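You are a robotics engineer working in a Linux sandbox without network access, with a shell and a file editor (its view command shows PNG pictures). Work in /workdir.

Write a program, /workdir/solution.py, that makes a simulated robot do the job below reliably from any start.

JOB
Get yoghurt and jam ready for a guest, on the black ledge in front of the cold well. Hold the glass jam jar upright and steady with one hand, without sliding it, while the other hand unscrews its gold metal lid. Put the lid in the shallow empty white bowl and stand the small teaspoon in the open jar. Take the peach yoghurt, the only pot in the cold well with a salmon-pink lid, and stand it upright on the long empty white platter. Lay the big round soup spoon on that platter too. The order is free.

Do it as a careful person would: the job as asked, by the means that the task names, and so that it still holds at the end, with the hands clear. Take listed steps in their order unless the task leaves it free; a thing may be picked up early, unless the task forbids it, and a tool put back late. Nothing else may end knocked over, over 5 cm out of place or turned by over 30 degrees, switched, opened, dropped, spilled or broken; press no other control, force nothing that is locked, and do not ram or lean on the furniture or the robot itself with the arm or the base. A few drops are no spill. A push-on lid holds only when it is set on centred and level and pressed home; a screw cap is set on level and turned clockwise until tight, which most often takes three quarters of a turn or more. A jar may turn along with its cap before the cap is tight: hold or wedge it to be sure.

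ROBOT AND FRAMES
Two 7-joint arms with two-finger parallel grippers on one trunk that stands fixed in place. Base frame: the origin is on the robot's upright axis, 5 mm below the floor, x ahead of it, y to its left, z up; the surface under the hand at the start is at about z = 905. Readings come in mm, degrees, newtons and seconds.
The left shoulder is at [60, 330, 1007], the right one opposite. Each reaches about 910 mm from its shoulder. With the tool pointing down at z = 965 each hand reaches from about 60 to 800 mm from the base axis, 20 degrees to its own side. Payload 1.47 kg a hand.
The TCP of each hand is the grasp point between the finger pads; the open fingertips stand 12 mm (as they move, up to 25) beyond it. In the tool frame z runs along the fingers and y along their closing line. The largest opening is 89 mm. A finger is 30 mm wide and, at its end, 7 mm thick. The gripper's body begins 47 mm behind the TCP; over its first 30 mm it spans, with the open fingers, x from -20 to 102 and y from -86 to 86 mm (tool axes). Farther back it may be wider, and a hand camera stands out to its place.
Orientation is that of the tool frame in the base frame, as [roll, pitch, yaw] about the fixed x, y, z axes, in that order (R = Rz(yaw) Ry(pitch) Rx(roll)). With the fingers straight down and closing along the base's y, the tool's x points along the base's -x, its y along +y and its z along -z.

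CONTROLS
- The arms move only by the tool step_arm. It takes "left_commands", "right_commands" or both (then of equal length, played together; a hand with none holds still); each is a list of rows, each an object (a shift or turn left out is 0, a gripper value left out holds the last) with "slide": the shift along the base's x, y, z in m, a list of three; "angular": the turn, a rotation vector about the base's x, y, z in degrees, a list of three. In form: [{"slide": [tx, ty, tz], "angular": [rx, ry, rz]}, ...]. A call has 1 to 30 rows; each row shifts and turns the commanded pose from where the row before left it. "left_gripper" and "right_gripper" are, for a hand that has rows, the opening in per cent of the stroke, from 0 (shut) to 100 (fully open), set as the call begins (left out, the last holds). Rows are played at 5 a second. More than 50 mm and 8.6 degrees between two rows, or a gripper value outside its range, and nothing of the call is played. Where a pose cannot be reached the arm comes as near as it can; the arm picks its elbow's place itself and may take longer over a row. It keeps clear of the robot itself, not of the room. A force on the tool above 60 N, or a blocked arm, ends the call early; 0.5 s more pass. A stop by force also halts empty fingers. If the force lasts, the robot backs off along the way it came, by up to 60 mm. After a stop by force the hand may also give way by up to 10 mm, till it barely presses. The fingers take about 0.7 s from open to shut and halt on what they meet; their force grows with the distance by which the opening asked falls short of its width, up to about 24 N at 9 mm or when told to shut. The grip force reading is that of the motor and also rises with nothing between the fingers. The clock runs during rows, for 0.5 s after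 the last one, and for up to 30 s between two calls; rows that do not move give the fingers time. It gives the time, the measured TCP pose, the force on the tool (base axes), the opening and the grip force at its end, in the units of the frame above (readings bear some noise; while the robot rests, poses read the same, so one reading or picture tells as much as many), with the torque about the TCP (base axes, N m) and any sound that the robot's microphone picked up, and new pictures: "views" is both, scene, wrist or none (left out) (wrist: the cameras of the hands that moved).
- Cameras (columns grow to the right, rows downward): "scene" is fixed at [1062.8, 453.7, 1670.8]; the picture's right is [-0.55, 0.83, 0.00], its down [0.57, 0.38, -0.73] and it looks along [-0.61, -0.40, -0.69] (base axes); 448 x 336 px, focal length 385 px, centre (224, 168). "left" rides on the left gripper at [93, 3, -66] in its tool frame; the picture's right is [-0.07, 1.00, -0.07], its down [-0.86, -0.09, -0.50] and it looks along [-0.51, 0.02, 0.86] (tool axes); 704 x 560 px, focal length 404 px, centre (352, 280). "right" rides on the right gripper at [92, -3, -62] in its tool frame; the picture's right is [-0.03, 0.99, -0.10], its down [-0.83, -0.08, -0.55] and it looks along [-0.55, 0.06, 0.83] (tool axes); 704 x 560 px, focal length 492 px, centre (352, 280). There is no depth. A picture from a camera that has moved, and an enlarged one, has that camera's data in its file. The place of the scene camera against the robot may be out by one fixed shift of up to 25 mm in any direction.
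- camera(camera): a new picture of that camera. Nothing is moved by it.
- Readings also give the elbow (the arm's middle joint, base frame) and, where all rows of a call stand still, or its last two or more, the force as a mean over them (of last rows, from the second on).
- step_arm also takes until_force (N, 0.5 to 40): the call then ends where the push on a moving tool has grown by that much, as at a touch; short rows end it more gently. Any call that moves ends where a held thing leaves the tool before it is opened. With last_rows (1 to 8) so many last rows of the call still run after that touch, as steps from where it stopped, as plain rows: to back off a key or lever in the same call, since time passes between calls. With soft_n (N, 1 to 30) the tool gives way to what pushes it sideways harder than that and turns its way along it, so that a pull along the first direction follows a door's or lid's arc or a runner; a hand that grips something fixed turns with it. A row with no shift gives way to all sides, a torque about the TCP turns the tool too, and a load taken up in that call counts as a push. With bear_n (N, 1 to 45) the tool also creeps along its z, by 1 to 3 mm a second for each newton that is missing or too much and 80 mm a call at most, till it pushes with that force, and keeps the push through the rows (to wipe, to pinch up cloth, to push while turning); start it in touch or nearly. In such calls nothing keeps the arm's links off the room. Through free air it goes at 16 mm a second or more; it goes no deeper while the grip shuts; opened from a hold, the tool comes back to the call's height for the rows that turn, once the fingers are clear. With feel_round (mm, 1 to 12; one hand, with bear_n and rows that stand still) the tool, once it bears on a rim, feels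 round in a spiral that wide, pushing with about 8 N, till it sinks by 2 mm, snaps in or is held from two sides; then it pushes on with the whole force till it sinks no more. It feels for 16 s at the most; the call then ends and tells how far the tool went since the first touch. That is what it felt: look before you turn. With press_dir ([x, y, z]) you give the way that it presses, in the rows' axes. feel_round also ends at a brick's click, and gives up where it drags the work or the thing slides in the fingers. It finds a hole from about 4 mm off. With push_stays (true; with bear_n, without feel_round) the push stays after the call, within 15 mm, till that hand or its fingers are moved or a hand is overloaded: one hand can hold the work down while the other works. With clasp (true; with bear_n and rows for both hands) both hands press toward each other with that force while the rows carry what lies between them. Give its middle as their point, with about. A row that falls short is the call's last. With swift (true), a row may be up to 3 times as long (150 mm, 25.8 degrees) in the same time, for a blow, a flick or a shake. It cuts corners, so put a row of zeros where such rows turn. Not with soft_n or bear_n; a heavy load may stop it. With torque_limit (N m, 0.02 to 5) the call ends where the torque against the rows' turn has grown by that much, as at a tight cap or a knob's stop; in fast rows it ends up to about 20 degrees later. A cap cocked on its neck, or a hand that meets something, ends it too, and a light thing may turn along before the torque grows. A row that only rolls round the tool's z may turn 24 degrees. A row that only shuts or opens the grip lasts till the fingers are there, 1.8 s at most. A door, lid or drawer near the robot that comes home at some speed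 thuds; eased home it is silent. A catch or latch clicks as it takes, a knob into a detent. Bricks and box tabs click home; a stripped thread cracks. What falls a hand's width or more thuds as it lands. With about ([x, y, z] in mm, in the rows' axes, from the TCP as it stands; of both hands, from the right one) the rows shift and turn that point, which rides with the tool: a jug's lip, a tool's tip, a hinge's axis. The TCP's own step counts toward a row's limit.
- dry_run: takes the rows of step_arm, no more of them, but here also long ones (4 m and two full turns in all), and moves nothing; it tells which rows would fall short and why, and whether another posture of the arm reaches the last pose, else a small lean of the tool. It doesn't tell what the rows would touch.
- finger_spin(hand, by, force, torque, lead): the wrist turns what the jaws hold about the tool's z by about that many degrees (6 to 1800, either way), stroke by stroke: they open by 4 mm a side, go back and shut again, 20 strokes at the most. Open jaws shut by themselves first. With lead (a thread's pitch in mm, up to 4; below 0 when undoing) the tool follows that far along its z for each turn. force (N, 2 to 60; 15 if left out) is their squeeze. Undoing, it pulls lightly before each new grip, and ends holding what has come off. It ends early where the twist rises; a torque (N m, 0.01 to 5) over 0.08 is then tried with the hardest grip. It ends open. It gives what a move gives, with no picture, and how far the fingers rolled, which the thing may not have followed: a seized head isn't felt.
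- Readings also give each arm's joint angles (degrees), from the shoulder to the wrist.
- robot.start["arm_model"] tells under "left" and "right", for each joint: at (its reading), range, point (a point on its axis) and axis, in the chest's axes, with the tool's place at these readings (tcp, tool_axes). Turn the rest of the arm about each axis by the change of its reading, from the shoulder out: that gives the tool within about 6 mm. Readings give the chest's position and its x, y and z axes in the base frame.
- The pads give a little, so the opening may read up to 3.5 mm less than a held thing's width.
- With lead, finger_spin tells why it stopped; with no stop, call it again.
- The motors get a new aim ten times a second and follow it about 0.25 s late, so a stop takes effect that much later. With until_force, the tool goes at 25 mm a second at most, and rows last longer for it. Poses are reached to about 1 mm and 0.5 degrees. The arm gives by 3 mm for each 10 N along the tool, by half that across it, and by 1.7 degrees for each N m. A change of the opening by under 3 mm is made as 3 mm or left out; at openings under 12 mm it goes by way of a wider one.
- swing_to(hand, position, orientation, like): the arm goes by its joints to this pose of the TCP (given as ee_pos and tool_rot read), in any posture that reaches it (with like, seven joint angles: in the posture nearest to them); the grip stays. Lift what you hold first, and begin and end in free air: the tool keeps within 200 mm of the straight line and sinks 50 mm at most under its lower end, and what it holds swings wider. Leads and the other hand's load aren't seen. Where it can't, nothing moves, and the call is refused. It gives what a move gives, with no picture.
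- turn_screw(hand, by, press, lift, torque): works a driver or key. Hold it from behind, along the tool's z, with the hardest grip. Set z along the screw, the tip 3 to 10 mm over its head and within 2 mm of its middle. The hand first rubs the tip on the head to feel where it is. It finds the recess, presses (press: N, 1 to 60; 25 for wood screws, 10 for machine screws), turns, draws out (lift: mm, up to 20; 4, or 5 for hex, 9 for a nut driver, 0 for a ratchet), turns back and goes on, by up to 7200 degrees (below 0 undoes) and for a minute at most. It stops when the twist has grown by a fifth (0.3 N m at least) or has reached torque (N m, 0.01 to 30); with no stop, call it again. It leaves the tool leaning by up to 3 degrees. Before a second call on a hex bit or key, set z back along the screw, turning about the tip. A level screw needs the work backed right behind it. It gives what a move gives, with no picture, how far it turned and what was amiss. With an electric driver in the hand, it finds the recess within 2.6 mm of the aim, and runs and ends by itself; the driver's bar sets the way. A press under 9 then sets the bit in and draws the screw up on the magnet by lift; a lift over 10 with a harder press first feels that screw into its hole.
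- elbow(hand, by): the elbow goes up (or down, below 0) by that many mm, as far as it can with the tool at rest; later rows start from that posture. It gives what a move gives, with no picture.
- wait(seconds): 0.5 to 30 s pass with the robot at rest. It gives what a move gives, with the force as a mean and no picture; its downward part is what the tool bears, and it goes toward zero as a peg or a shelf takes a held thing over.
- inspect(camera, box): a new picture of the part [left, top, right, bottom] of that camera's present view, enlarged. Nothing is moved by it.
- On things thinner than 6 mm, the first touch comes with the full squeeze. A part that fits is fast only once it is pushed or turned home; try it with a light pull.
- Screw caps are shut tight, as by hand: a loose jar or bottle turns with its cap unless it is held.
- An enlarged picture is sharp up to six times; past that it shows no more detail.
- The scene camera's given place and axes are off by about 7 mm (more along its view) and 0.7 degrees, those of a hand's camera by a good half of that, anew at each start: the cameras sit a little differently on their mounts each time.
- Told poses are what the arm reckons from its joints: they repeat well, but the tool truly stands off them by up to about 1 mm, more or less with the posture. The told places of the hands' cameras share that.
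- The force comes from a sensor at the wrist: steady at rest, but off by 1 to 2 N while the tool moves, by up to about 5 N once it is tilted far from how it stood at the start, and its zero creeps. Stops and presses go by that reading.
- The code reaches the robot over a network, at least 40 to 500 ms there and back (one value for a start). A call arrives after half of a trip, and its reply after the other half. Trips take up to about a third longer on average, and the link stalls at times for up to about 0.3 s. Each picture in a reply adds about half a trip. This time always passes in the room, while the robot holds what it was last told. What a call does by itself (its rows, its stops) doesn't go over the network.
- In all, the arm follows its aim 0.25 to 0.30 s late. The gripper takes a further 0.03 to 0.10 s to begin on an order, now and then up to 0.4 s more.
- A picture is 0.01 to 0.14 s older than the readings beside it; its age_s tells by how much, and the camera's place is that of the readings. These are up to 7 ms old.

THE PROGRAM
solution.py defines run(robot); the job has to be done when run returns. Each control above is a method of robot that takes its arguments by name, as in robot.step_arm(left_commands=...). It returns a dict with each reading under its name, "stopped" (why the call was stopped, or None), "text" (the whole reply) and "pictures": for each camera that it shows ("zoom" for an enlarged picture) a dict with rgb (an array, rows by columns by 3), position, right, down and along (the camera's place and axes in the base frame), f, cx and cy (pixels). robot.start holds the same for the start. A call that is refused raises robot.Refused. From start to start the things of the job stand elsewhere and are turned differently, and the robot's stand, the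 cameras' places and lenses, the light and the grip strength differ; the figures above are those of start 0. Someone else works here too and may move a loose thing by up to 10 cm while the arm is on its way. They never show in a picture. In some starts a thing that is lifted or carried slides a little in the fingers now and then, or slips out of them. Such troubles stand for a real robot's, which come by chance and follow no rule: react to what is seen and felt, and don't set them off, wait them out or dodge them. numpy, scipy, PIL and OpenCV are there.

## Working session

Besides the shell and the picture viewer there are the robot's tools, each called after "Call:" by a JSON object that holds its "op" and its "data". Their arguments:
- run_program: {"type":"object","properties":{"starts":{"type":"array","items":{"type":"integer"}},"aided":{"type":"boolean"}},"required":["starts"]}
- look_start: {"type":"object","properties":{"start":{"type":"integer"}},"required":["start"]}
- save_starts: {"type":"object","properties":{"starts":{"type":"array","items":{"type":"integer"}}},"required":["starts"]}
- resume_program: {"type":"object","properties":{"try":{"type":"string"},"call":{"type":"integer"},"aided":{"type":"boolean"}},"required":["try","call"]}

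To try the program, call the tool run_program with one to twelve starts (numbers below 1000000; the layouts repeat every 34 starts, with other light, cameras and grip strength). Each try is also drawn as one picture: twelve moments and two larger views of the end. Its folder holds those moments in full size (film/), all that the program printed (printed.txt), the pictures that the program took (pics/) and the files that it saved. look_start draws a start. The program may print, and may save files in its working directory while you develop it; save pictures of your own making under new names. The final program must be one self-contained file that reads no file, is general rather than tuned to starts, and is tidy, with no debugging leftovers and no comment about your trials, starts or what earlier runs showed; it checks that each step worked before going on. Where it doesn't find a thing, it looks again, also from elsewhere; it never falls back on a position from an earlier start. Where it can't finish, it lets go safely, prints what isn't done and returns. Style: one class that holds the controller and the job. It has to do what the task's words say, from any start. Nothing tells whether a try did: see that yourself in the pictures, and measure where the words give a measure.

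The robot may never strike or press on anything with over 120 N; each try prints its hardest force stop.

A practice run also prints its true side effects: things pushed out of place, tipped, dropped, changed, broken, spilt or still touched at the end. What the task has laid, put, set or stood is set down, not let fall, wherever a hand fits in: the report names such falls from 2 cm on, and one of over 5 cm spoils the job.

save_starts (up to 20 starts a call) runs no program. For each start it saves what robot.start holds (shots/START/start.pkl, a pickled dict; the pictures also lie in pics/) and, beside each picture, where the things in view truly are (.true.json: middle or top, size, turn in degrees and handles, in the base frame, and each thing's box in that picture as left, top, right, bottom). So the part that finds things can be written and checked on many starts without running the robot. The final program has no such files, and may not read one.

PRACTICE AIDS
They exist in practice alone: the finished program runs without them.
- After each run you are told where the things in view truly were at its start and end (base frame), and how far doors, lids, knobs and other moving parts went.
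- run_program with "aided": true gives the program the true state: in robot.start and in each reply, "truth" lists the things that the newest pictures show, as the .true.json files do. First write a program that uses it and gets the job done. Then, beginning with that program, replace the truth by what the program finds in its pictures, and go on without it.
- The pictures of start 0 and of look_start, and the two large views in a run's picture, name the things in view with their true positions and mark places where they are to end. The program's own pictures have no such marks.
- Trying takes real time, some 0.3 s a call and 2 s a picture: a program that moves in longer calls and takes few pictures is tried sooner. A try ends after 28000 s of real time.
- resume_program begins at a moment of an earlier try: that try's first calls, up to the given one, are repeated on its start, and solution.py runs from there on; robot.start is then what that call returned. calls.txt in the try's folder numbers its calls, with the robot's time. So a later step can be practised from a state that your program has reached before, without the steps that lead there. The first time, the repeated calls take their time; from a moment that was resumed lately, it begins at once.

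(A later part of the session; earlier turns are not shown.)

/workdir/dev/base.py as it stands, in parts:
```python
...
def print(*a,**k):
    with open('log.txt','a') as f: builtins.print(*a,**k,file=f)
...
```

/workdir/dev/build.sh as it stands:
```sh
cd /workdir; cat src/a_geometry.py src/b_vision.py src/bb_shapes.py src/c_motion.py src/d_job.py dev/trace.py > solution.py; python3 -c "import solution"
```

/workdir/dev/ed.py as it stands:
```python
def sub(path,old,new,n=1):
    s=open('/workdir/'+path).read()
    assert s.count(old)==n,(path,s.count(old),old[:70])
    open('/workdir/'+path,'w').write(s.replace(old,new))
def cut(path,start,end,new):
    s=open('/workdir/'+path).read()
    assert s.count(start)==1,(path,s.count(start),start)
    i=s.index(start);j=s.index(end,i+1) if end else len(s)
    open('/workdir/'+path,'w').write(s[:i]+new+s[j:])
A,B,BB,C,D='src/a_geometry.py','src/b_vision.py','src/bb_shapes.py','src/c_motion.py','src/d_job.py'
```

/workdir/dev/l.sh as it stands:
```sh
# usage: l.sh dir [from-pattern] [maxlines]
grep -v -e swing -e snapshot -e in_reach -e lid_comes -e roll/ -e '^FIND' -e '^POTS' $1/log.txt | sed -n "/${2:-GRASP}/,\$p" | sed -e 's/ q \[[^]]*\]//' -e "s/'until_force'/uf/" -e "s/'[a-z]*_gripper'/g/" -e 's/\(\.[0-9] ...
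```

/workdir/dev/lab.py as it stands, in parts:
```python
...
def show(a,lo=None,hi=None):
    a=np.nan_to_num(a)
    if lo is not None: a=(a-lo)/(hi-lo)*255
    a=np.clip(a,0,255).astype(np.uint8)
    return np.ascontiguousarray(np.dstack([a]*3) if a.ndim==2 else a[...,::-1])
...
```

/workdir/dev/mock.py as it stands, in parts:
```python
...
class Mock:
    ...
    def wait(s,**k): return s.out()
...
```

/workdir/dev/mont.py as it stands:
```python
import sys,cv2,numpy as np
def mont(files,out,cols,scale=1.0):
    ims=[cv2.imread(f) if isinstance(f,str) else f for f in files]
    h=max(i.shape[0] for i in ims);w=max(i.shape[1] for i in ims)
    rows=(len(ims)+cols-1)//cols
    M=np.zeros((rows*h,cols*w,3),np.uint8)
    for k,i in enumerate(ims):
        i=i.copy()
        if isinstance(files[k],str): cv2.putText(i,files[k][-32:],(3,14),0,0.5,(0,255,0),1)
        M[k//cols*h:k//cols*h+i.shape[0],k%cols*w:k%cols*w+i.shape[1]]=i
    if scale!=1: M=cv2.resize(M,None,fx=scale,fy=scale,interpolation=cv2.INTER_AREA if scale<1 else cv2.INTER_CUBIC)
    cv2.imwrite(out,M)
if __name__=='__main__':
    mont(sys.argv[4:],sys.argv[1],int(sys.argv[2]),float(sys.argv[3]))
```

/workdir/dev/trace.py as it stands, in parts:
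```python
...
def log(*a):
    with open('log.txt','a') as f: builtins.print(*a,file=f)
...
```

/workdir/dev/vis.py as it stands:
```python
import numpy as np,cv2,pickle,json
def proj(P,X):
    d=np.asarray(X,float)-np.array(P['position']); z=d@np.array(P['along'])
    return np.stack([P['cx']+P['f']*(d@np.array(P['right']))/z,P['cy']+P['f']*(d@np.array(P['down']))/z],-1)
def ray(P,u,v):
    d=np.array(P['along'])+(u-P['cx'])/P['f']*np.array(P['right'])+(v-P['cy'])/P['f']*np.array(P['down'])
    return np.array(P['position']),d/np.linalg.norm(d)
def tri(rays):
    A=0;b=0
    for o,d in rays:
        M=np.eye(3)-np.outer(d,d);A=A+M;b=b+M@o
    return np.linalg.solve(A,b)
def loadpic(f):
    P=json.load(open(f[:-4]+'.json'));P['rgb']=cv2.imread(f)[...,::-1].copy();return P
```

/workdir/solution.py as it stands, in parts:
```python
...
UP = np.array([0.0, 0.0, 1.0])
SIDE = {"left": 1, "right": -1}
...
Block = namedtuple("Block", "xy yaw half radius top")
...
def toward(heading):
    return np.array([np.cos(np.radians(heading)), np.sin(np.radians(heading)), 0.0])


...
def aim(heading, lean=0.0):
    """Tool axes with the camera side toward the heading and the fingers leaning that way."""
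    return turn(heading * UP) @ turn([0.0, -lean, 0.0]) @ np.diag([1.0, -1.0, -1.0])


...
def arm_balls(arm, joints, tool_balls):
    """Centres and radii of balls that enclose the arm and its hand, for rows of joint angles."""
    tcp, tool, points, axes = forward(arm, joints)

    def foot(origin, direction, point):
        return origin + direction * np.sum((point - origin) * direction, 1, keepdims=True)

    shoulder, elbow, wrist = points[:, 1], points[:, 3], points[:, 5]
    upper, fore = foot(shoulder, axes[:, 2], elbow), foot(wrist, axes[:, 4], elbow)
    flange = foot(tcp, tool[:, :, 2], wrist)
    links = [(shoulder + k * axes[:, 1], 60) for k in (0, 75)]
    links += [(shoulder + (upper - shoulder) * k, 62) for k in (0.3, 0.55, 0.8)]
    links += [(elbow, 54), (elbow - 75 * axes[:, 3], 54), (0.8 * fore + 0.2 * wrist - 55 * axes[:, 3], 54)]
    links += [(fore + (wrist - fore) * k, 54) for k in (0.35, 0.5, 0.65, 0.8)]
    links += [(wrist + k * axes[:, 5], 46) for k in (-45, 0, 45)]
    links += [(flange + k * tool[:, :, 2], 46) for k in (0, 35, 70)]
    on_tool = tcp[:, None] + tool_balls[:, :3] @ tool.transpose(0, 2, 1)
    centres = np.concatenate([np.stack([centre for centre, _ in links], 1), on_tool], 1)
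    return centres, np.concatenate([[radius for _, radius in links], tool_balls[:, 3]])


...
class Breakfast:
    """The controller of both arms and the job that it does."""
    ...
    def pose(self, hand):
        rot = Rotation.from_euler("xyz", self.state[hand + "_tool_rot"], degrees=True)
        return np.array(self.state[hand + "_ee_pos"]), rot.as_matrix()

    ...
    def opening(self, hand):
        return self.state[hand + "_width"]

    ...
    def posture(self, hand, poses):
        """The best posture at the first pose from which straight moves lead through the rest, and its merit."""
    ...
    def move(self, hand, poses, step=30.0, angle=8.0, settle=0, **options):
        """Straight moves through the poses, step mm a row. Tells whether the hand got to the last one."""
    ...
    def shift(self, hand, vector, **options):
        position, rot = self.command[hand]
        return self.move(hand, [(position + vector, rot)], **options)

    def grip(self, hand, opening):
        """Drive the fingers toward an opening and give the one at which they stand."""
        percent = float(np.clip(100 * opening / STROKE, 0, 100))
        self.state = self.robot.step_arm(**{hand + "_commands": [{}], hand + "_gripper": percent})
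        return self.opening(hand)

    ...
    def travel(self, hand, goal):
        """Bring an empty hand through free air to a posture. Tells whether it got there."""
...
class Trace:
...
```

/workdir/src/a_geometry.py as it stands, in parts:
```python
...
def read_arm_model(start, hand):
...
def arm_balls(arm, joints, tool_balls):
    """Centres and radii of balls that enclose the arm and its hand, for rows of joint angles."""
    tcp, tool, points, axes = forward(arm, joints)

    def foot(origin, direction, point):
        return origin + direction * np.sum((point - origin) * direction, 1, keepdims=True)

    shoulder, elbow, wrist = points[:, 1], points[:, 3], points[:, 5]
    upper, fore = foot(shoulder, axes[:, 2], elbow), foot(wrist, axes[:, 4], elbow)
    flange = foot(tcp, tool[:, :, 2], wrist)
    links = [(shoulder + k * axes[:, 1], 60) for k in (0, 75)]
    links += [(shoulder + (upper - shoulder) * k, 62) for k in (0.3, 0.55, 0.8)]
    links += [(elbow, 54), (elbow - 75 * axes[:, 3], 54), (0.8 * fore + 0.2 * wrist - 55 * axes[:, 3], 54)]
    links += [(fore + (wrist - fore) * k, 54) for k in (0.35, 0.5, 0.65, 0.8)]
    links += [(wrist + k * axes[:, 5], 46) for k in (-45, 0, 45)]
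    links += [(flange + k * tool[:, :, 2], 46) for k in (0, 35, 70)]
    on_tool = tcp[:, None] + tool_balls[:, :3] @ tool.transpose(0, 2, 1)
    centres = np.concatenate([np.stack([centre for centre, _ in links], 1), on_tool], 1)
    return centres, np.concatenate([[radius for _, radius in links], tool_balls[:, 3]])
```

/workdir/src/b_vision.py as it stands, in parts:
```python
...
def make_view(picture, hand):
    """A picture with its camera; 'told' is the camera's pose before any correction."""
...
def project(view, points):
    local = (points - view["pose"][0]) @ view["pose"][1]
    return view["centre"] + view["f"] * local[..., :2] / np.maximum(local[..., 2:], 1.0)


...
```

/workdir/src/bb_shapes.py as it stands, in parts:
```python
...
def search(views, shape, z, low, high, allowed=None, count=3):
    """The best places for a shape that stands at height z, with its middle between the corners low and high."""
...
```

```bash
cd /workdir && for d in runs/012_*; do echo $d; for k in pot lid soup; do grep "INHAND $k" $d/log.txt | sed -n '1p;2p;$p' | sed 's/ *INHAND//' | tr -s ' '| tr '\n' ';'; echo; done; done; W=250 sh dev/l.sh runs/012_start7 "GRASP tea" 200 | grep -e TRUE -e INHAND -e carry -e feel_down -e SLIP -e GRASP -e close_on -e TROUB -e CONF| sed -n '22,62p' | cut -c1-170
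```

```text
runs/012_start3
 pot [ 0.4 -1.1 1.1] tilt 0 0 w 69.2; pot [-0.3 -0.6 0.9] tilt 0 0 w 69.2; pot [ 0.2 -0.3 0.8] tilt 0 0 w 69.2;
 lid [ 0.6 -0.6 -2.5] tilt 0 0 w 61.2; lid [ 1. -0.9 -2.2] tilt 0 0 w 61.2; lid [ 1.7 -1. 4.5] tilt 0 0 w 67.2;
 soup [ 1.7 -0.1 -1.2] tilt 2 0 w 6.8; soup [ 2.1 -0.3 -0.6] tilt 2 0 w 6.8; soup [ 1.9 -0.2 -0.9] tilt 4 0 w 26.8;
runs/012_start4
 pot [-3.6 -1.6 14.8] tilt 4 0 w 69.2; pot [-11.9 11.9 209.4] tilt 80 0 w 0.0; pot [-11.9 11.9 209.4] tilt 80 0 w 0.0;
 lid [-0.8 0.9 -0.7] tilt 0 0 w 60.4; lid [-1.7 0.9 -2.2] tilt 0 0 w 60.4; lid [-1. 1.2 3.8] tilt 0 0 w 66.3;
 soup [-0.1 0.3 0.5] tilt 2 0 w 7.2; soup [ 0.6 -0.2 0.1] tilt 2 0 w 7.2; soup [ 0.5 -0.1 0.1] tilt 2 0 w 7.2;
runs/012_start5
 pot [-0.6 -0.2 0.2] tilt 0 0 w 69.6; pot [-0.3 0.5 0. ] tilt 0 0 w 69.6; pot [-0.7 0.3 0.5] tilt 0 0 w 69.6;
 lid [ 1.4 -0.7 -0.7] tilt 0 0 w 60.1; lid [ 0.7 -0.6 -1.2] tilt 0 0 w 60.1; lid [ 0.5 -0.1 4.9] tilt 0 0 w 66.3;
 soup [-1.2 -0.6 0. ] tilt 1 0 w 6.9; soup [-0.9 -0.8 -0.2] tilt 1 0 w 6.9; soup [-0.3 -0.6 -0.5] tilt 0 0 w 6.9;
runs/012_start6
 pot [0.5 0.8 0.9] tilt 0 0 w 68.8; pot [ 1. 1.3 -0. ] tilt 0 0 w 68.4; pot [0.8 0.6 0.2] tilt 0 0 w 68.8;
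 lid [ 0.9 0.3 -2. ] tilt 0 0 w 60.8; lid [ 0.4 0.3 -1.3] tilt 0 0 w 60.8; lid [0.6 0. 5. ] tilt 0 0 w 66.8;
 soup [ 0.4 -0.4 -0.9] tilt 0 0 w 7.2; soup [-0. -1.1 -0.3] tilt 3 0 w 6.8; soup [ 0.3 -1.2 -1.3] tilt 1 0 w 6.8;
runs/012_start7
 pot [0.6 0.6 0.8] tilt 0 0 w 68.4; pot [0.9 1.5 0. ] tilt 0 0 w 68.4; pot [ 1. -0.2 -0.2] tilt 0 0 w 68.0;
 lid [ 0.1 0.2 -1.5] tilt 0 0 w 60.4; lid [ 0. -0.5 -0.8] tilt 0 0 w 60.4; lid [ 0.2 -0.6 3.5] tilt 0 0 w 66.9;
 soup [ 0.1 0.5 -0.7] tilt 0 0 w 6.8; soup [ 0.7 -0.2 -0.2] tilt 1 0 w 6.8; soup [ 0.6 0.1 -0.7] tilt 1 0 w 6.8;
runs/012_start8
 pot [-0.4 -0.6 1.1] tilt 0 0 w 68.9; pot [ 0.5 -0.4 0.8] tilt 0 0 w 68.9; pot [ 0.3 -0.8 0.7] tilt 0 0 w 68.9;
 lid [-0.1 -0.1 0.4] tilt 0 0 w 60.7; lid [ 0.1 -0.2 0.2] tilt 0 0 w 60.7; lid [-0.2 -0.2 4.6] tilt 0 0 w 66.7;
 soup [ 0.5 0. -0. ] tilt 1 0 w 7.2; soup [ 0.2 -0.7 0.3] tilt 1 0 w 7.2; soup [-0.3 -0.1 0.3] tilt 1 0 w 7.2;
      INHAND tea [ 0.3  1.  -0.5] tilt 79 79 w 9.1
      TRUE tea [514,183,1030] 40.0 79 [960.0,1100.0] [[511.0,180.0,1049.0]]
TROUBLE the left hand met something on its way to the jar
      INHAND tea [ 0.1  0.5 -1. ] tilt 80 80 w 9.1
      TRUE tea [519,186,1096] 42.0 80 [1026.0,1166.0] [[516.0,183.0,1115.0]]
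CONFIRM jar [0.4 0.1 0. ] 0.0 0.37 seen 0.99
223 deliver/carry/move l 1  t 434.5 [525.8,193.4,1143.4] [-178,-80,-137] F [-4.0,-2.0,1.2] w 8.7 28.0   ['hardest press of base,trunk or arm so far: 68 N','stops so far: 
224 deliver/carry/move l 20  t 439.4 [519.7,191.0,1141.9] [-180,-80,-60] F [-3.5,1.1,-1.0] w 8.7 27.8   ['hardest press of base,trunk or arm so far: 68 N','stops so far: 
      INHAND tea [ 0.   0.5 -0.7] tilt 80 80 w 8.7
      TRUE tea [525,182,1094] 120.0 80 [1024.0,1164.0] [[526.0,179.0,1113.0]]
CONFIRM jar [0.2 0.3 0. ] 0.0 0.36 seen 0.9
227 set_down/feel_down/move l 1  t 442.4 [520.0,191.0,1142.1] [180,-80,-60] F [-3.6,1.0,-1.0] w 8.7 28.0   ['hardest press of base,trunk or arm so far: 68 N','stops so fa
228 set_down/feel_down/move l 20 {uf: 3} t 447.3 [520.0,191.3,1044.1] [180,-80,-60] F [-3.0,1.1,-0.7] w 9.1 28.3   ['hardest press of base,trunk or arm so far: 68 N','sto
      INHAND tea [-0.2  0.9 -0.7] tilt 80 80 w 9.1
      TRUE tea [525,182,996] 120.0 80 [926.0,1067.0] [[527.0,179.0,1016.0]]
229 set_down/feel_down/move l 7 {uf: 3} t 449.6 [520.3,191.8,1027.2] [180,-80,-60] F [-3.3,1.1,-0.5] w 8.7 27.5   ['hardest press of base,trunk or arm so far: 68 N','stop
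      INHAND tea [ 0.6  0.9 -1.4] tilt 80 80 w 8.7
      TRUE tea [525,183,980] 120.0 80 [910.0,1050.0] [[527.0,180.0,999.0]]
230 set_down/feel_down/move l 4 {uf: 3} t 451.3 [519.6,191.4,1023.6] [180,-80,-60] F [-3.2,1.2,-0.8] w 9.1 27.8   ['hardest press of base,trunk or arm so far: 68 N','stop
      INHAND tea [ 0.3  1.5 -1. ] tilt 80 80 w 9.1
      TRUE tea [524,182,976] 120.0 80 [906.0,1046.0] [[526.0,179.0,995.0]]
CONFIRM jar [ 0.3 -1.3 -0. ] 0.0 0.42 seen 0.39
      INHAND tea [-2.  -3.9  3.9] tilt 78 80 w 48.1
      TRUE tea [531,181,973] 137.0 78 [902.0,1043.0] [[534.0,178.0,991.0]]
CONFIRM teaspoon [ 2.1  1.  -0. ] -4.6 0.15 seen 1.0
TROUBLE the teaspoon isn't where it was
TROUBLE no hand has a way to the teaspoon
TROUBLE no hand has a way to the teaspoon
TROUBLE no hand has a way to the teaspoon
TROUBLE no hand has a way to the teaspoon
TROUBLE no hand has a way to the teaspoon
TROUBLE no hand has a way to the teaspoon
TROUBLE no hand has a way to the teaspoon
TROUBLE no hand has a way to the teaspoon
TROUBLE no hand has a way to the teaspoon
TROUBLE no hand has a way to the teaspoon
TROUBLE no hand has a way to the teaspoon
TROUBLE no hand has a way to the teaspoon
```

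```bash
cd /workdir && grep -E "^(20[5-9]|21[0-9]) " runs/012_start7/log.txt | grep -v snapshot | cut -c1-420; grep -l "hardest press" runs/*/log.txt; ls runs/012_start7/pics | grep png | sed -n '28,42p' | tr '\n' ' '
```

```text
205 set_down/feel_down/move l 20 {'until_force': 3} t 405.3 [520.6, 190.0, 1077.9] [-176, -79, -140] F [-3.5, -2.1, 1.4] w 9.1 28.2 q [138, -89, -74, 69, -12, 112, -78]  stopped in row 17 (left hand): the arm was blocked (forearm on something outside); the commanded pose is now the measured one ['the left forearm leant on something, up to 69 N', 'hardest press of base, trunk or arm so far: 68 N', 'stops so far: 1', '
206 serve/back_out/move l 7  t 407.6 [525.9, 193.5, 1143.8] [-178, -80, -137] F [-3.8, -1.7, 0.9] w 9.1 28.2 q [142, -84, -71, 60, -7, 115, -73]   ['the left forearm leant on something, up to 18 N', 'hardest press of base, trunk or arm so far: 68 N', 'stops so far: 1']
207 travel/<genexpr>/swing r 0  t 410.8 [296.0, 157.1, 1196.1] [-141, -56, 40] F [-0.4, 0.3, -0.4] w 88.0 0.1 q [30, -23, 25, 125, 74, 32, -54] off 0  ['hardest press of base, trunk or arm so far: 68 N', 'stops so far: 1']
208 travel/<genexpr>/swing r 0  t 413.1 [273.5, 169.7, 1164.3] [-161, -28, 42] F [-0.5, 0.3, -0.4] w 88.0 0.3 q [51, -11, 12, 109, 14, 50, 10] off 1  ['hardest press of base, trunk or arm so far: 68 N', 'stops so far: 1']
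209 travel/<genexpr>/swing r 0  t 415.5 [381.0, 151.9, 1210.7] [-180, -50, 8] F [-0.3, -0.3, -0.4] w 88.0 0.0 q [66, 1, 5, 93, -48, 67, 74] off 8  ['hardest press of base, trunk or arm so far: 68 N', 'stops so far: 1']
212 travel/<genexpr>/swing r 0  t 420.0 [482.8, 120.5, 1213.2] [-180, -34, 48] F [-0.2, -0.2, 0.0] w 88.0 0.1 q [50, 4, -4, 85, 2, 56, -2] off 5  ['hardest press of base, trunk or arm so far: 68 N', 'stops so far: 1']
215 travel/<genexpr>/swing r 0  t 424.4 [536.9, 42.8, 1210.3] [180, -50, 89] F [-0.7, 0.2, -0.4] w 88.0 0.2 q [22, 7, 2, 85, 48, 69, -75] off 1  ['hardest press of base, trunk or arm so far: 68 N', 'stops so far: 1']
218 travel/<genexpr>/swing r 0  t 428.4 [453.7, 104.5, 1267.3] [165, -81, 92] F [-0.7, 0.2, -0.5] w 88.0 0.0 q [19, -13, 17, 113, 93, 41, -99] off 1  ['hardest press of base, trunk or arm so far: 68 N', 'stops so far: 1']
219 travel/<genexpr>/swing r 0  t 430.6 [396.7, 23.6, 1112.6] [-180, -75, 48] F [-0.7, 0.0, -0.5] w 88.0 0.0 q [14, -32, 34, 141, 139, 14, -124] off 1  ['hardest press of base, trunk or arm so far: 68 N', 'stops so far: 1']
runs/012_start7/log.txt
192_left.png 196_left.png 203_left.png 209_left.png 213_left.png 218_left.png 226_left.png 232_right.png 238_right.png 247_right.png 250_right.png 254_right.png 258_right.png 263_right.png 270_right.png 
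```

```bash
cd /workdir && grep -E "^(19[0-9]|20[0-4]) |^CARRY tea|^GRASP tea" runs/012_start7/log.txt | grep -v -e snapshot -e " r 0 " | cut -c1-200; python3 - <<'EOF'
exec(open('/workdir/dev/lab.py').read())
st=pickle.load(open('shots/7/start.pkl','rb'));arm=read_arm_model(st,'left')
c,r=arm_balls(arm,np.radians([138, -89, -74, 69, -12, 112, -78]),np.zeros((0,4)))
print(np.c_[c[0],r].round().tolist())
EOF
grep COUNTER runs/012_start7/log.txt; python3 dev/mont.py /tmp/m.png 3 0.66 runs/012_start7/pics/{232,238,247,250,263,270}_right.png
```

```text
GRASP teaspoon left [345.  186.7 924.7] 110 0
190 take_flat/shift/move l 1  t 374.7 [345.5, 186.1, 926.0] [-180, 0, 110] F [-0.1, -0.1, -0.3] w 27.6 0.2 q [24, -27, 3, 150, 2, 58, 135]   
193 take_flat/close_on/grip l 1 {'left_gripper': 0.0} t 377.9 [345.5, 186.1, 926.1] [-180, 0, 110] F [0.2, 0.3, -0.1] w 9.1 27.4 q [24, -27, 3, 150, 2, 58, 135]   
198 deliver/carry/in_reach dry_run  ['every row is in reach']
CARRY teaspoon left 6 7 [ 526.  193. 1023.] -136 top 242
199 deliver/carry/move l 5  t 388.3 [344.8, 185.9, 956.9] [-180, 0, 110] F [-0.1, 0.1, -0.6] w 9.1 27.6 q [23, -29, 3, 146, 2, 63, 135]   
200 deliver/carry/move l 30  t 395.4 [486.0, 192.2, 1139.6] [180, -63, -84] F [-2.7, -0.3, -0.2] w 9.1 28.5 q [94, -79, -63, 125, -23, 56, -47]   
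201 deliver/carry/move l 9  t 398.1 [523.1, 193.2, 1142.9] [-180, -80, -136] F [-4.0, -2.3, 1.0] w 9.1 27.7 q [141, -84, -70, 61, -7, 115, -73]   
204 set_down/feel_down/move l 1  t 401.1 [523.1, 193.4, 1142.8] [-180, -80, -135] F [-3.9, -2.2, 1.0] w 9.1 28.2 q [141, -84, -70, 61, -7, 114, -73]   
CARRY teaspoon left 34 6 [ 520.  190. 1022.] -61 top 242
[[60.0, 330.0, 1007.0, 60.0], [110.0, 274.0, 1007.0, 60.0], [125.0, 389.0, 1009.0, 62.0], [180.0, 438.0, 1010.0, 62.0], [234.0, 487.0, 1011.0, 62.0], [311.0, 488.0, 1026.0, 54.0], [297.0, 503.0, 1099.0, 54.0], [396.0, 538.0, 1091.0, 54.0], [451.0, 505.0, 1052.0, 54.0], [495.0, 483.0, 1065.0, 54.0], [540.0, 461.0, 1079.0, 54.0], [584.0, 439.0, 1092.0, 54.0], [630.0, 409.0, 1153.0, 46.0], [643.0, 409.0, 1110.0, 46.0], [656.0, 409.0, 1067.0, 46.0], [692.0, 353.0, 1125.0, 46.0], [667.0, 330.0, 1118.0, 46.0], [643.0, 306.0, 1111.0, 46.0]]
COUNTER -0.75 332 620 -358
```

View /tmp/m.png

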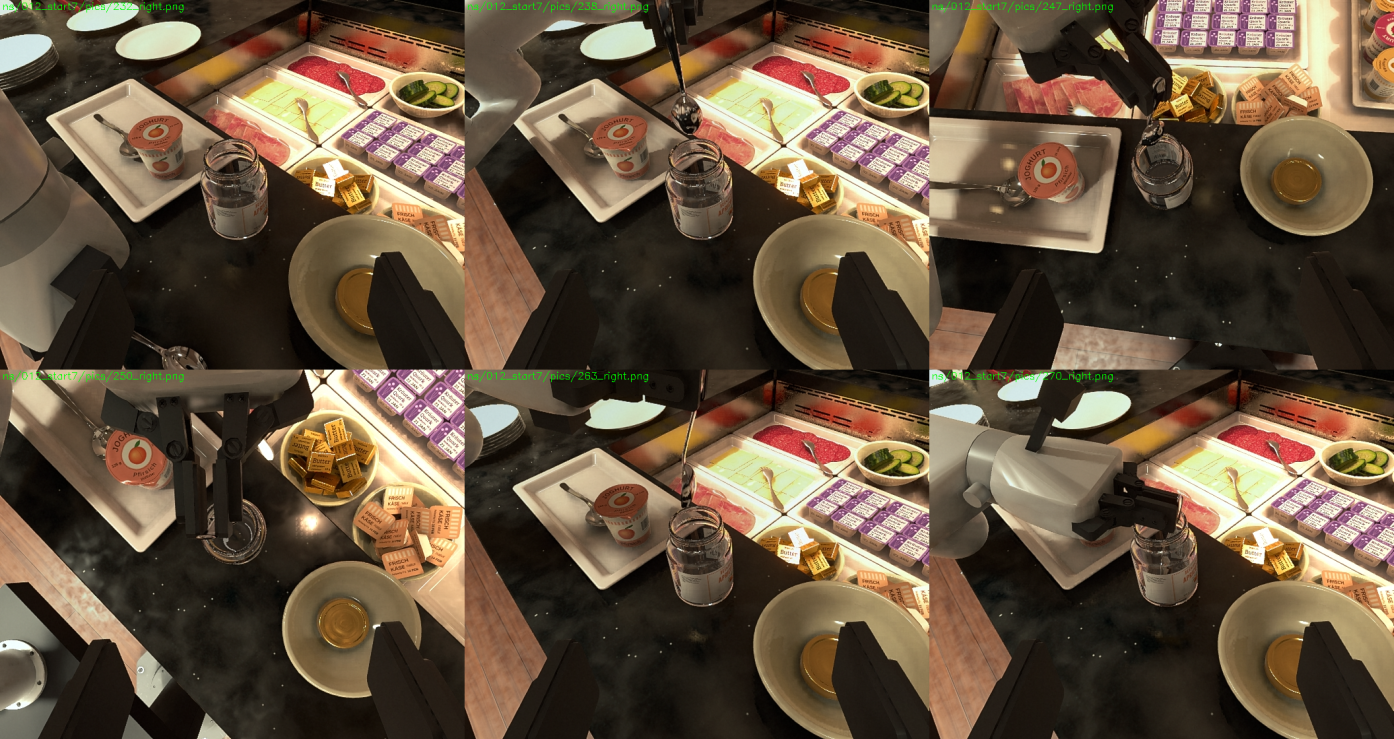

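```bash
cd /workdir && cat > dev/exp.py <<'EOF'

def boot(robot):
    b=Breakfast.__new__(Breakfast);t=Trace(robot);st=robot.start
    b.robot=t;b.state=st
    b.arms={h:read_arm_model(st,h) for h in SIDE};b.command={h:b.pose(h) for h in SIDE};b.held=None;b.setbacks=0
    b.mount={h:(np.array([92.,0,-64]),np.array([[0,1,0],[-.85,0,-.527],[-.527,0,.85]]).T) for h in SIDE}
    b.mount_error={h:np.zeros(6) for h in SIDE};b.places={};b.ways_out=[];b.lost=set();b.fallen=set();b.hard_to_see=set();b.handed_on={}
    b.random=np.random.default_rng(0);b.table=900;b.room={"counter": Block(np.array([900.0, 0.0]), 0.0, (680.0, 2000.0), 0.0, 1010)}
    return b
EOF
sh dev/build.sh && cat dev/exp.py >> solution.py && cat >> solution.py <<'EOF'
def run(robot):
    b=boot(robot)
    robot.camera(camera='scene')
    b.shift('left',-55*UP,step=3,until_force=3)
    for P,h,l in (([400,-50,1150],62,115),([620,-60,1150],88,110),([420,-100,1300],20,120)):
        if b.travel('right',b.posture('right',[(np.array(P,float),aim(h,l))])[0]): robot.camera(camera='right')
    robot.camera(camera='scene')
EOF
```

```text
(no output)
```

Call:
{"op": "resume_program", "data": {"try": "012_start7", "call": 204, "aided": true}}

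```text
start 7: the program ran to its end; ended at 426 s after 13 calls; force stops 0; side effects: teaspoon is still touched; picture: runs/013_start7/film.png
truly, at the start (base frame, mm): apricot jam jar middle [524.0, 191.0, 952.0], turned 24.0 degrees; lid middle [524.0, 191.0, 1001.0], turned 45.0 degrees; spare bowl top [536.0, 22.0, 907.0], turned 0.0 degrees; teaspoon middle [360.0, 143.0, 908.0], turned -70.0 degrees; jam top [524.0, 191.0, 905.0], turned 24.0 degrees; peach yoghurt pot middle [772.0, -247.0, 804.0], turned -19.0 degrees; spare platter middle [512.0, 421.0, 911.0], turned -91.0 degrees; soup spoon middle [365.0, 399.0, 910.0], turned -90.0 degrees; spare bowl middle [536.0, 22.0, 926.0], turned 0.0 degrees; fridge switch middle [334.0, -59.0, 793.0], turned to 10.0 degrees (shut -10.0, open 10.0); fridge thermostat middle [326.0, -144.0, 791.0], turned to -25.0 degrees (shut -75.0, open 75.0); serving fork middle [684.0, 337.0, 784.0], turned -108.0 degrees
truly, at the end (base frame, mm): apricot jam jar middle [524.0, 191.0, 952.0], turned 24.0 degrees; lid middle [537.0, 22.0, 914.0], turned 4.0 degrees; spare bowl top [536.0, 22.0, 907.0], turned 0.0 degrees; teaspoon middle [516.0, 187.0, 1039.0], turned 44.0 degrees; jam top [524.0, 191.0, 905.0], turned 24.0 degrees; spare platter middle [512.0, 421.0, 911.0], turned -91.0 degrees; soup spoon middle [498.0, 457.0, 914.0], turned -91.0 degrees; spare bowl middle [536.0, 22.0, 926.0], turned 0.0 degrees; butter portion middle [696.0, 186.0, 821.0], turned -47.0 degrees; butter portion middle [677.0, 202.0, 801.0], turned 84.0 degrees; butter portion middle [698.0, 224.0, 814.0], turned 108.0 degrees; butter portion middle [687.0, 160.0, 802.0], turned 109.0 degrees; foil lid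 middle [684.0, 67.0, 826.0], its own corners [[663.0, 86.0, 820.0], [668.0, 41.0, 817.0], [704.0, 48.0, 833.0], [697.0, 91.0, 835.0]], 100% lying open; butter portion middle [701.0, 124.0, 815.0], turned -5.0 degrees; butter portion middle [707.0, 195.0, 807.0], turned 160.0 degrees; cream cheese portion middle [687.0, 68.0, 819.0], turned -81.0 degrees
truly, parts that move: fridge switch turns from -10 (shut) to 10 (open) degrees: 10 at the start, 10 to 10 on the way, 10 at the end; fridge thermostat turns from -75 (shut) to 75 (open) degrees: -25 at the start, -25 to -25 on the way, -25 at the end
```

```bash
cd /workdir && d=$(ls -d runs/*_start7 | tail -1); cut -c1-250 $d/log.txt | grep -v TRUE; ls $d/pics | grep png | tail -6; python3 dev/mont.py /tmp/m.png 2 1 $(ls $d/pics/*.png | tail -4)
```

```text
1 run/shift/move l 19 {'until_force': 3} t 406.4 [523.5, 194.0, 1086.8] [-180, -80, -135] F [-4.3, -1.7, 1.0] w 9.1 28.1 q [138, -89, -73, 67, -10, 112, -77]   
2 travel/<genexpr>/swing r 0  t 409.1 [524.8, 58.7, 1188.3] [-51, -82, -57] F [-0.7, 0.5, -0.6] w 88.0 0.1 q [-2, -5, 28, 122, 121, 55, -122] off 1  
REFUSED swing_to it found no way there; nothing moved
3 <genexpr>/swing/swing r 0  t 410.9 [584.0, 11.3, 1188.8] [-14, -76, -86] F [-0.8, 0.3, -0.8] w 88.0 0.1 q [-6, 10, 22, 112, 113, 74, -125] off 2  
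4 <genexpr>/swing/swing r 0  t 412.5 [619.1, -60.4, 1149.6] [0, -70, -92] F [-0.8, 0.5, -0.4] w 88.0 0.1 q [-7, 25, 12, 102, 105, 94, -127] off 0  
5 travel/<genexpr>/swing r 0  t 414.6 [602.6, -81.6, 1251.3] [1, -80, -79] F [-0.8, 0.6, -0.7] w 88.0 0.2 q [-9, 25, 11, 82, 93, 102, -105] off 0  
6 travel/<genexpr>/swing r 0  t 417.0 [649.0, -102.7, 1123.5] [-140, -52, 14] F [-0.4, -0.1, -0.6] w 88.0 0.0 q [-12, 5, 23, 106, 69, 45, -66] off 2  
7 travel/<genexpr>/swing r 0  t 420.0 [619.7, -188.5, 1188.5] [-166, -71, -6] F [-0.3, -0.3, -0.6] w 88.0 0.0 q [-20, -14, 41, 129, 48, -11, -30] off 5  
8 travel/<genexpr>/swing r 0  t 425.0 [420.2, -100.8, 1299.9] [0, -60, -160] F [-0.8, 0.1, -0.8] w 88.0 0.0 q [48, -46, -7, 151, -157, 51, 149] off 175  
242_scene.png
248_right.png
254_right.png
255_scene.png
```

View /tmp/m.png

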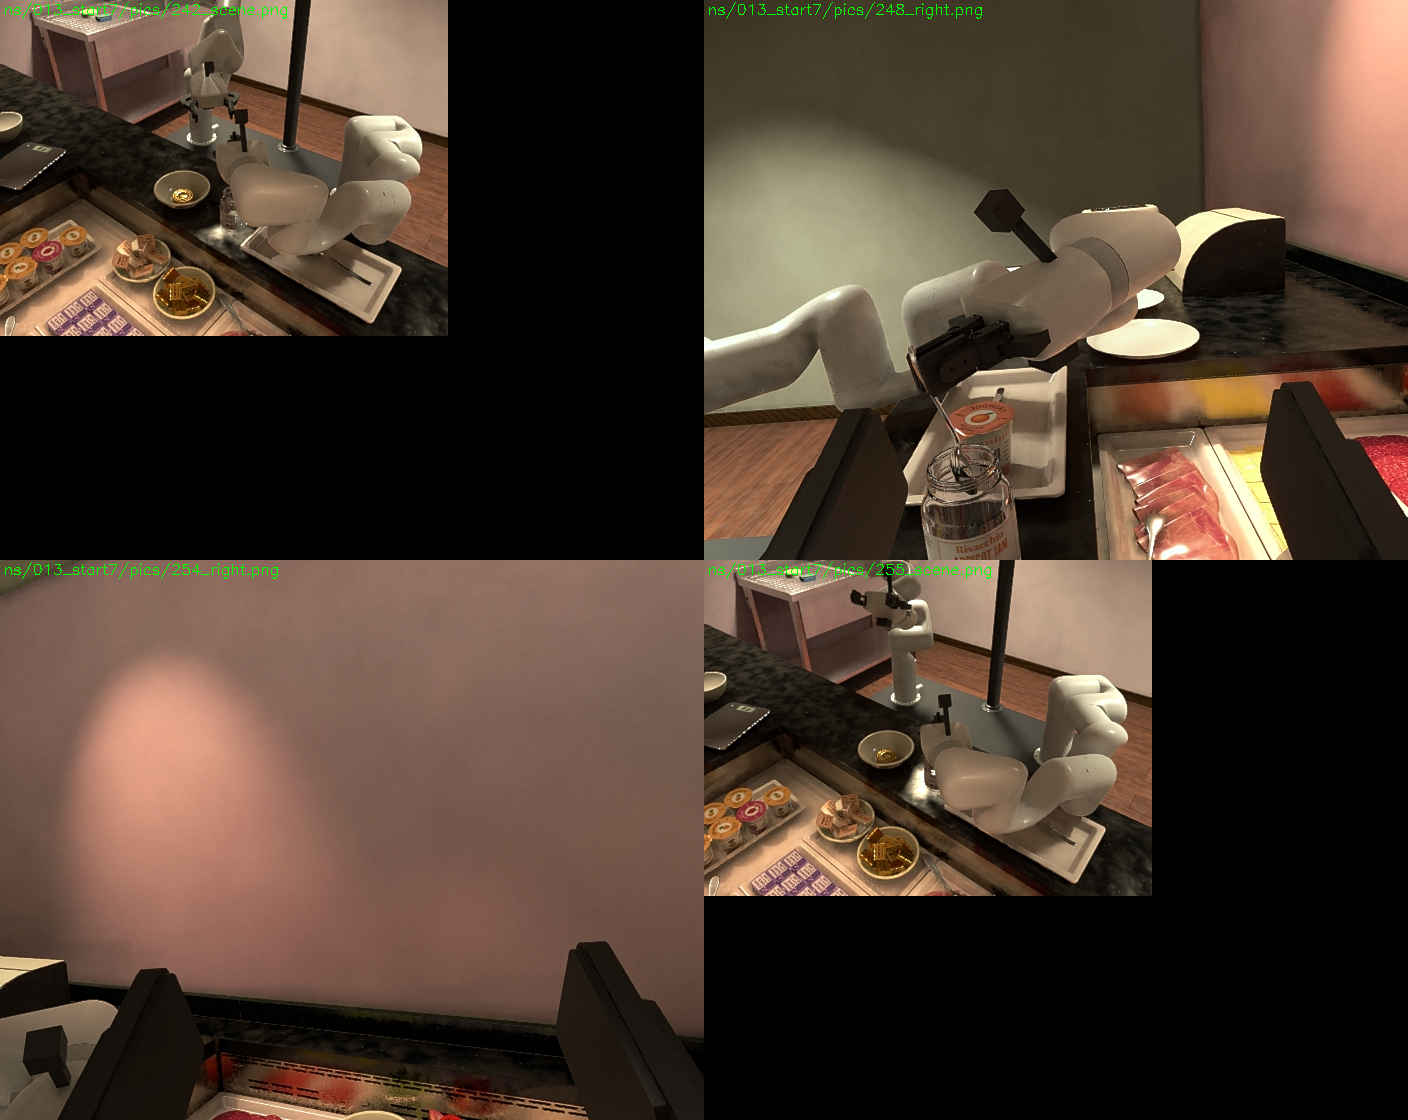

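```bash
cd /workdir && cat > /tmp/t.py <<'EOF'
exec(open('/workdir/dev/lab.py').read())
st=pickle.load(open('shots/7/start.pkl','rb'));arm=read_arm_model(st,'left')
ims=[]
def over(f,hand,q,sc=1):
    v=make_view(loadpic(f),'right');im=cv2.resize(show(v['rgb']),None,fx=sc,fy=sc,interpolation=cv2.INTER_CUBIC)
    for h,q in zip(hand,q):
        c,r=arm_balls(read_arm_model(st,h),np.radians(q),np.zeros((0,4)))
        for k,(p,rr) in enumerate(zip(c[0],r)):
            d=(p-v['pose'][0])@v['pose'][1][:,2]
            if d>100: cv2.circle(im,tuple((sc*project(v,p)).astype(int).tolist()),int(sc*v['f']*rr/d),(0,255,0) if k not in(1,6,7) else (0,0,255),1)
    return im
ql=[138, -89, -73, 67, -10, 112, -77]
mont([over('runs/013_start7/pics/248_right.png',['left'],[ql]),over('runs/013_start7/pics/255_scene.png',['left','right'],[ql,[48, -46, -7, 151, -157, 51, 149]],2)[:560,200:]],'/tmp/m.png',2)
print(arm['axis'].round(2).tolist(),read_arm_model(st,'right')['axis'].round(2).tolist())
EOF
python3 /tmp/t.py
```

```text
[[0.0, 0.0, -1.0], [-0.97, 0.24, 0.0], [0.09, 0.36, -0.93], [-0.47, 0.84, 0.28], [-0.88, -0.45, -0.12], [-0.45, 0.89, 0.0], [-0.0, -0.0, 1.0]] [[0.0, 0.0, 1.0], [-0.59, 0.81, 0.0], [-0.05, -0.04, 1.0], [-0.65, 0.76, -0.01], [0.75, 0.64, 0.17], [-0.65, 0.76, -0.0], [0.0, -0.0, -1.0]]
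```

View /tmp/m.png

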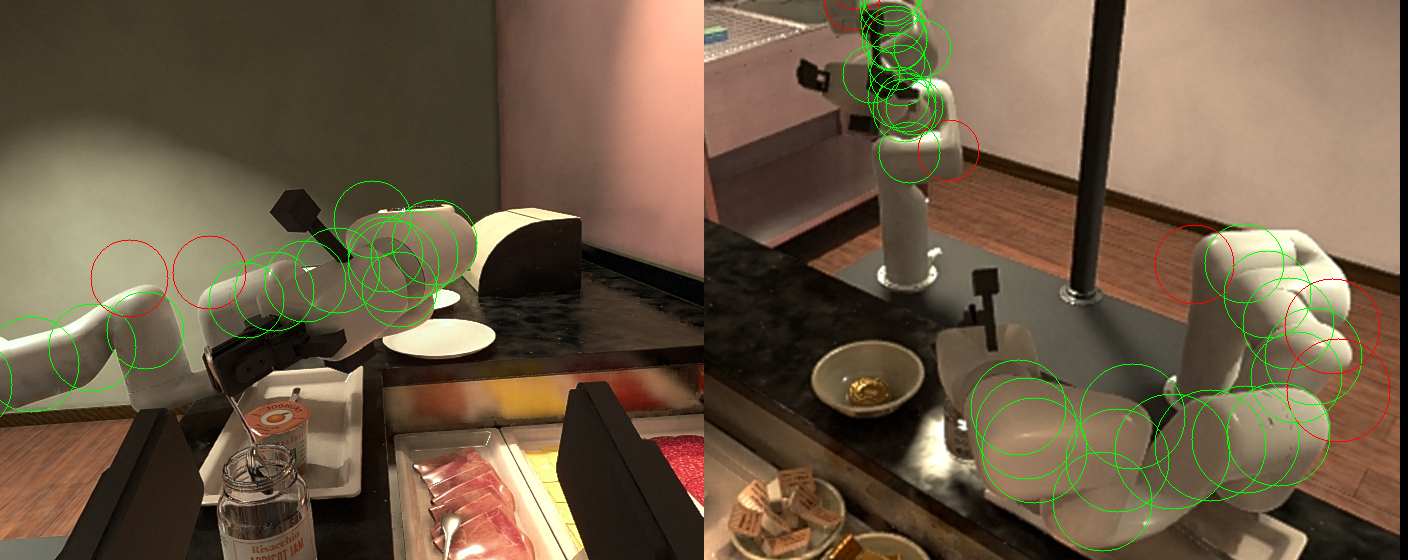

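```bash
cd /workdir && python3 - <<'EOF'
import sys; sys.path.insert(0,'/workdir/dev')
from ed import *
sub(A,'''    links = [(shoulder + k * axes[:, 1], 60) for k in (0, 75)]
    links += [(shoulder + (upper - shoulder) * k, 62) for k in (0.3, 0.55, 0.8)]
    links += [(elbow, 54), (elbow - 75 * axes[:, 3], 54), (0.8 * fore + 0.2 * wrist - 55 * axes[:, 3], 54)]
    links += [(fore + (wrist - fore) * k, 54) for k in (0.35, 0.5, 0.65, 0.8)]
''','''    inward, outward = axes[:, 1] * arm["axis"][0, 2], -axes[:, 3] * arm["axis"][0, 2]
    links = [(shoulder, 60), (shoulder + 75 * inward, 60), (0.6 * shoulder + 0.4 * upper + 65 * inward, 60)]
    links += [(shoulder + (upper - shoulder) * k, 62) for k in (0.3, 0.55, 0.8)]
    links += [(elbow + k * outward, 56) for k in (-10, 80)]
    links += [(fore + (wrist - fore) * k + aside * outward, 54)
              for k, aside in ((0.25, 75), (0.3, 0), (0.5, 0), (0.65, 0), (0.8, 20))]
''')
EOF
cat >> /tmp/t.py <<'EOF'
s=pickle.load(open('shots/3/start.pkl','rb'))
mont([over('runs/013_start7/pics/248_right.png',['left'],[ql])[150:480],over('runs/013_start7/pics/255_scene.png',['left','right'],[ql,[48, -46, -7, 151, -157, 51, 149]],2)[200:560,200:],
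over('runs/013_start7/pics/242_scene.png',['right'],[[14, -32, 34, 141, 139, 14, -124]],2)[:360,100:800],
over('runs/012_start7/pics/270_right.png',['left'],[[int(x) for x in re.search(r'^230 .* q \[(.*?)\]',open('runs/012_start7/log.txt').read(),re.M).group(1).split(',')]])[:360]],'/tmp/m.png',2)
EOF
python3 /tmp/t.py >/dev/null
```

```text
(no output)
```

View /tmp/m.png

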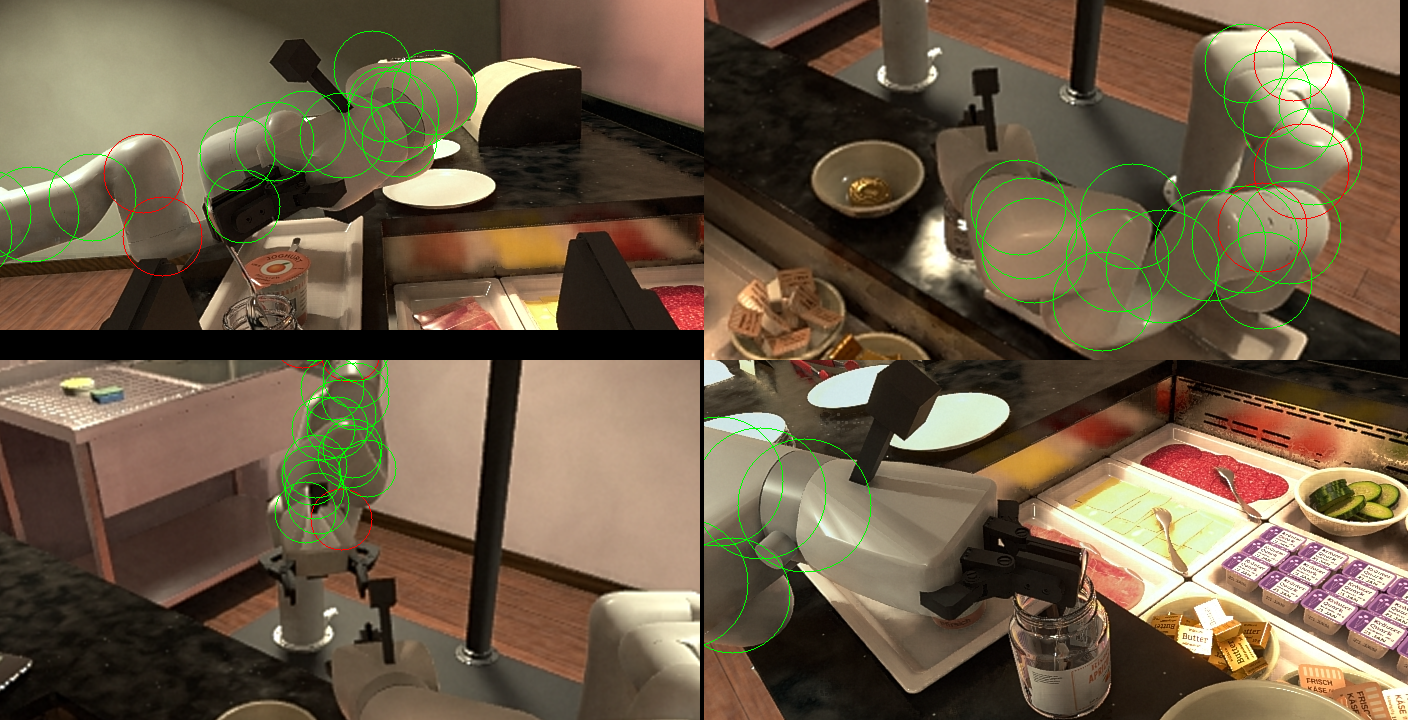

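```bash
cd /workdir && python3 - <<'EOF'
import sys; sys.path.insert(0,'/workdir/dev')
from ed import *
sub(A,'''    links += [(wrist + k * axes[:, 5], 46) for k in (-45, 0, 45)]''','''    links += [(wrist + k * arm["axis"][0, 2] * axes[:, 5], 46) for k in (-58, -15, 30)]''')
EOF
sh dev/build.sh && cat dev/exp.py >> solution.py && cat >> solution.py <<'EOF'
def run(robot):
    b=boot(robot);h='right'
    rot=aim(40,0);top=np.array([735,-307.6,767+66.])-5*toward(40)
    b.move(h,[(top+90*UP,rot)]);b.robot.camera(camera=h)
    for d in (6,14,20,24,28,32,36):
        b.move(h,[(top-d*UP,rot)],step=4,until_force=4);log('DEPTH',d)
        b.grip(h,0)
        if d in (20,28,36): b.robot.camera(camera=h)
        b.grip(h,89)
    b.move(h,[(top-28*UP,rot)],step=4);b.grip(h,0)
    b.shift(h,15*UP,step=5)
    w=b.opening(h)
    for o in (w+1,w+4,w+7):
        b.grip(h,o);b.robot.wait(seconds=1)
    b.grip(h,89);b.shift(h,120*UP,step=8)
EOF
```

```text
(no output)
```

Call:
{"op": "resume_program", "data": {"try": "012_start4", "call": 139, "aided": true}}

```text
start 4: the program ran to its end; ended at 292 s after 37 calls; force stops 0; side effects: none; picture: runs/014_start4/film.png
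truly, at the start (base frame, mm): apricot jam jar middle [505.0, -102.0, 948.0], turned 75.0 degrees; lid middle [505.0, -102.0, 996.0], turned 75.0 degrees; spare bowl top [513.0, -306.0, 902.0], turned 112.0 degrees; teaspoon middle [496.0, -478.0, 903.0], turned -29.0 degrees; jam top [505.0, -102.0, 900.0], turned 75.0 degrees; peach yoghurt pot middle [735.0, -309.0, 799.0], turned -19.0 degrees; spare platter middle [494.0, 162.0, 907.0], turned -91.0 degrees; soup spoon middle [344.0, 35.0, 906.0], turned -97.0 degrees; spare bowl middle [513.0, -306.0, 921.0], turned 112.0 degrees; fridge thermostat middle [288.0, -206.0, 786.0], turned to -25.0 degrees (shut -75.0, open 75.0); fridge switch middle [297.0, -121.0, 789.0], turned to 10.0 degrees (shut -10.0, open 10.0)
truly, at the end (base frame, mm): apricot jam jar middle [505.0, -102.0, 948.0], turned 76.0 degrees; lid middle [513.0, -306.0, 909.0], turned 39.0 degrees; spare bowl top [513.0, -305.0, 902.0], turned 112.0 degrees; teaspoon middle [496.0, -478.0, 903.0], turned -29.0 degrees; jam top [505.0, -102.0, 900.0], turned 76.0 degrees; peach yoghurt pot middle [733.0, -310.0, 799.0], turned -19.0 degrees; spare platter middle [495.0, 162.0, 907.0], turned -91.0 degrees; soup spoon middle [481.0, 198.0, 910.0], turned -91.0 degrees; foil lid middle [732.0, -312.0, 833.0], its own corners [[700.0, -326.0, 833.0], [749.0, -342.0, 833.0], [766.0, -294.0, 833.0], [717.0, -278.0, 833.0]], 100% lying open; foil lid middle [740.0, -233.0, 833.0], its own corners [[767.0, -211.0, 833.0], [715.0, -209.0, 833.0], [713.0, -260.0, 833.0], [764.0, -263.0, 833.0]], 100% lying open; foil lid middle [810.0, -313.0, 833.0], its own corners [[845.0, -307.0, 833.0], [801.0, -279.0, 833.0], [773.0, -323.0, 833.0], [816.0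, -351.0, 833.0]], 100% lying open; foil lid middle [816.0, -241.0, 833.0], its own corners [[835.0, -270.0, 833.0], [843.0, -219.0, 833.0], [792.0, -211.0, 833.0], [784.0, -262.0, 833.0]], 100% lying open; pineapple yoghurt pot middle [740.0, -236.0, 799.0], turned 177.0 degrees; pineapple yoghurt pot middle [809.0, -315.0, 799.0], turned 147.0 degrees; raspberry yoghurt pot middle [814.0, -241.0, 799.0], turned 81.0 degrees; foil lid middle [884.0, -318.0, 833.0], its own corners [[918.0, -310.0, 833.0], [873.0, -285.0, 833.0], [848.0, -330.0, 833.0], [893.0, -355.0, 833.0]], 100% lying open
truly, parts that move: fridge thermostat turns from -75 (shut) to 75 (open) degrees: -25 at the start, -25 to -25 on the way, -25 at the end; fridge switch turns from -10 (shut) to 10 (open) degrees: 10 at the start, 10 to 10 on the way, 10 at the end; kitchen scale tare button slides from 0 (shut) to 2 (open) mm: -0 at the start, -0 to -0 on the way, -0 at the end; cold well thermostat turns from -75 (shut) to 75 (open) degrees: -25 at the start, -25 to -25 on the way, -25 at the end
```

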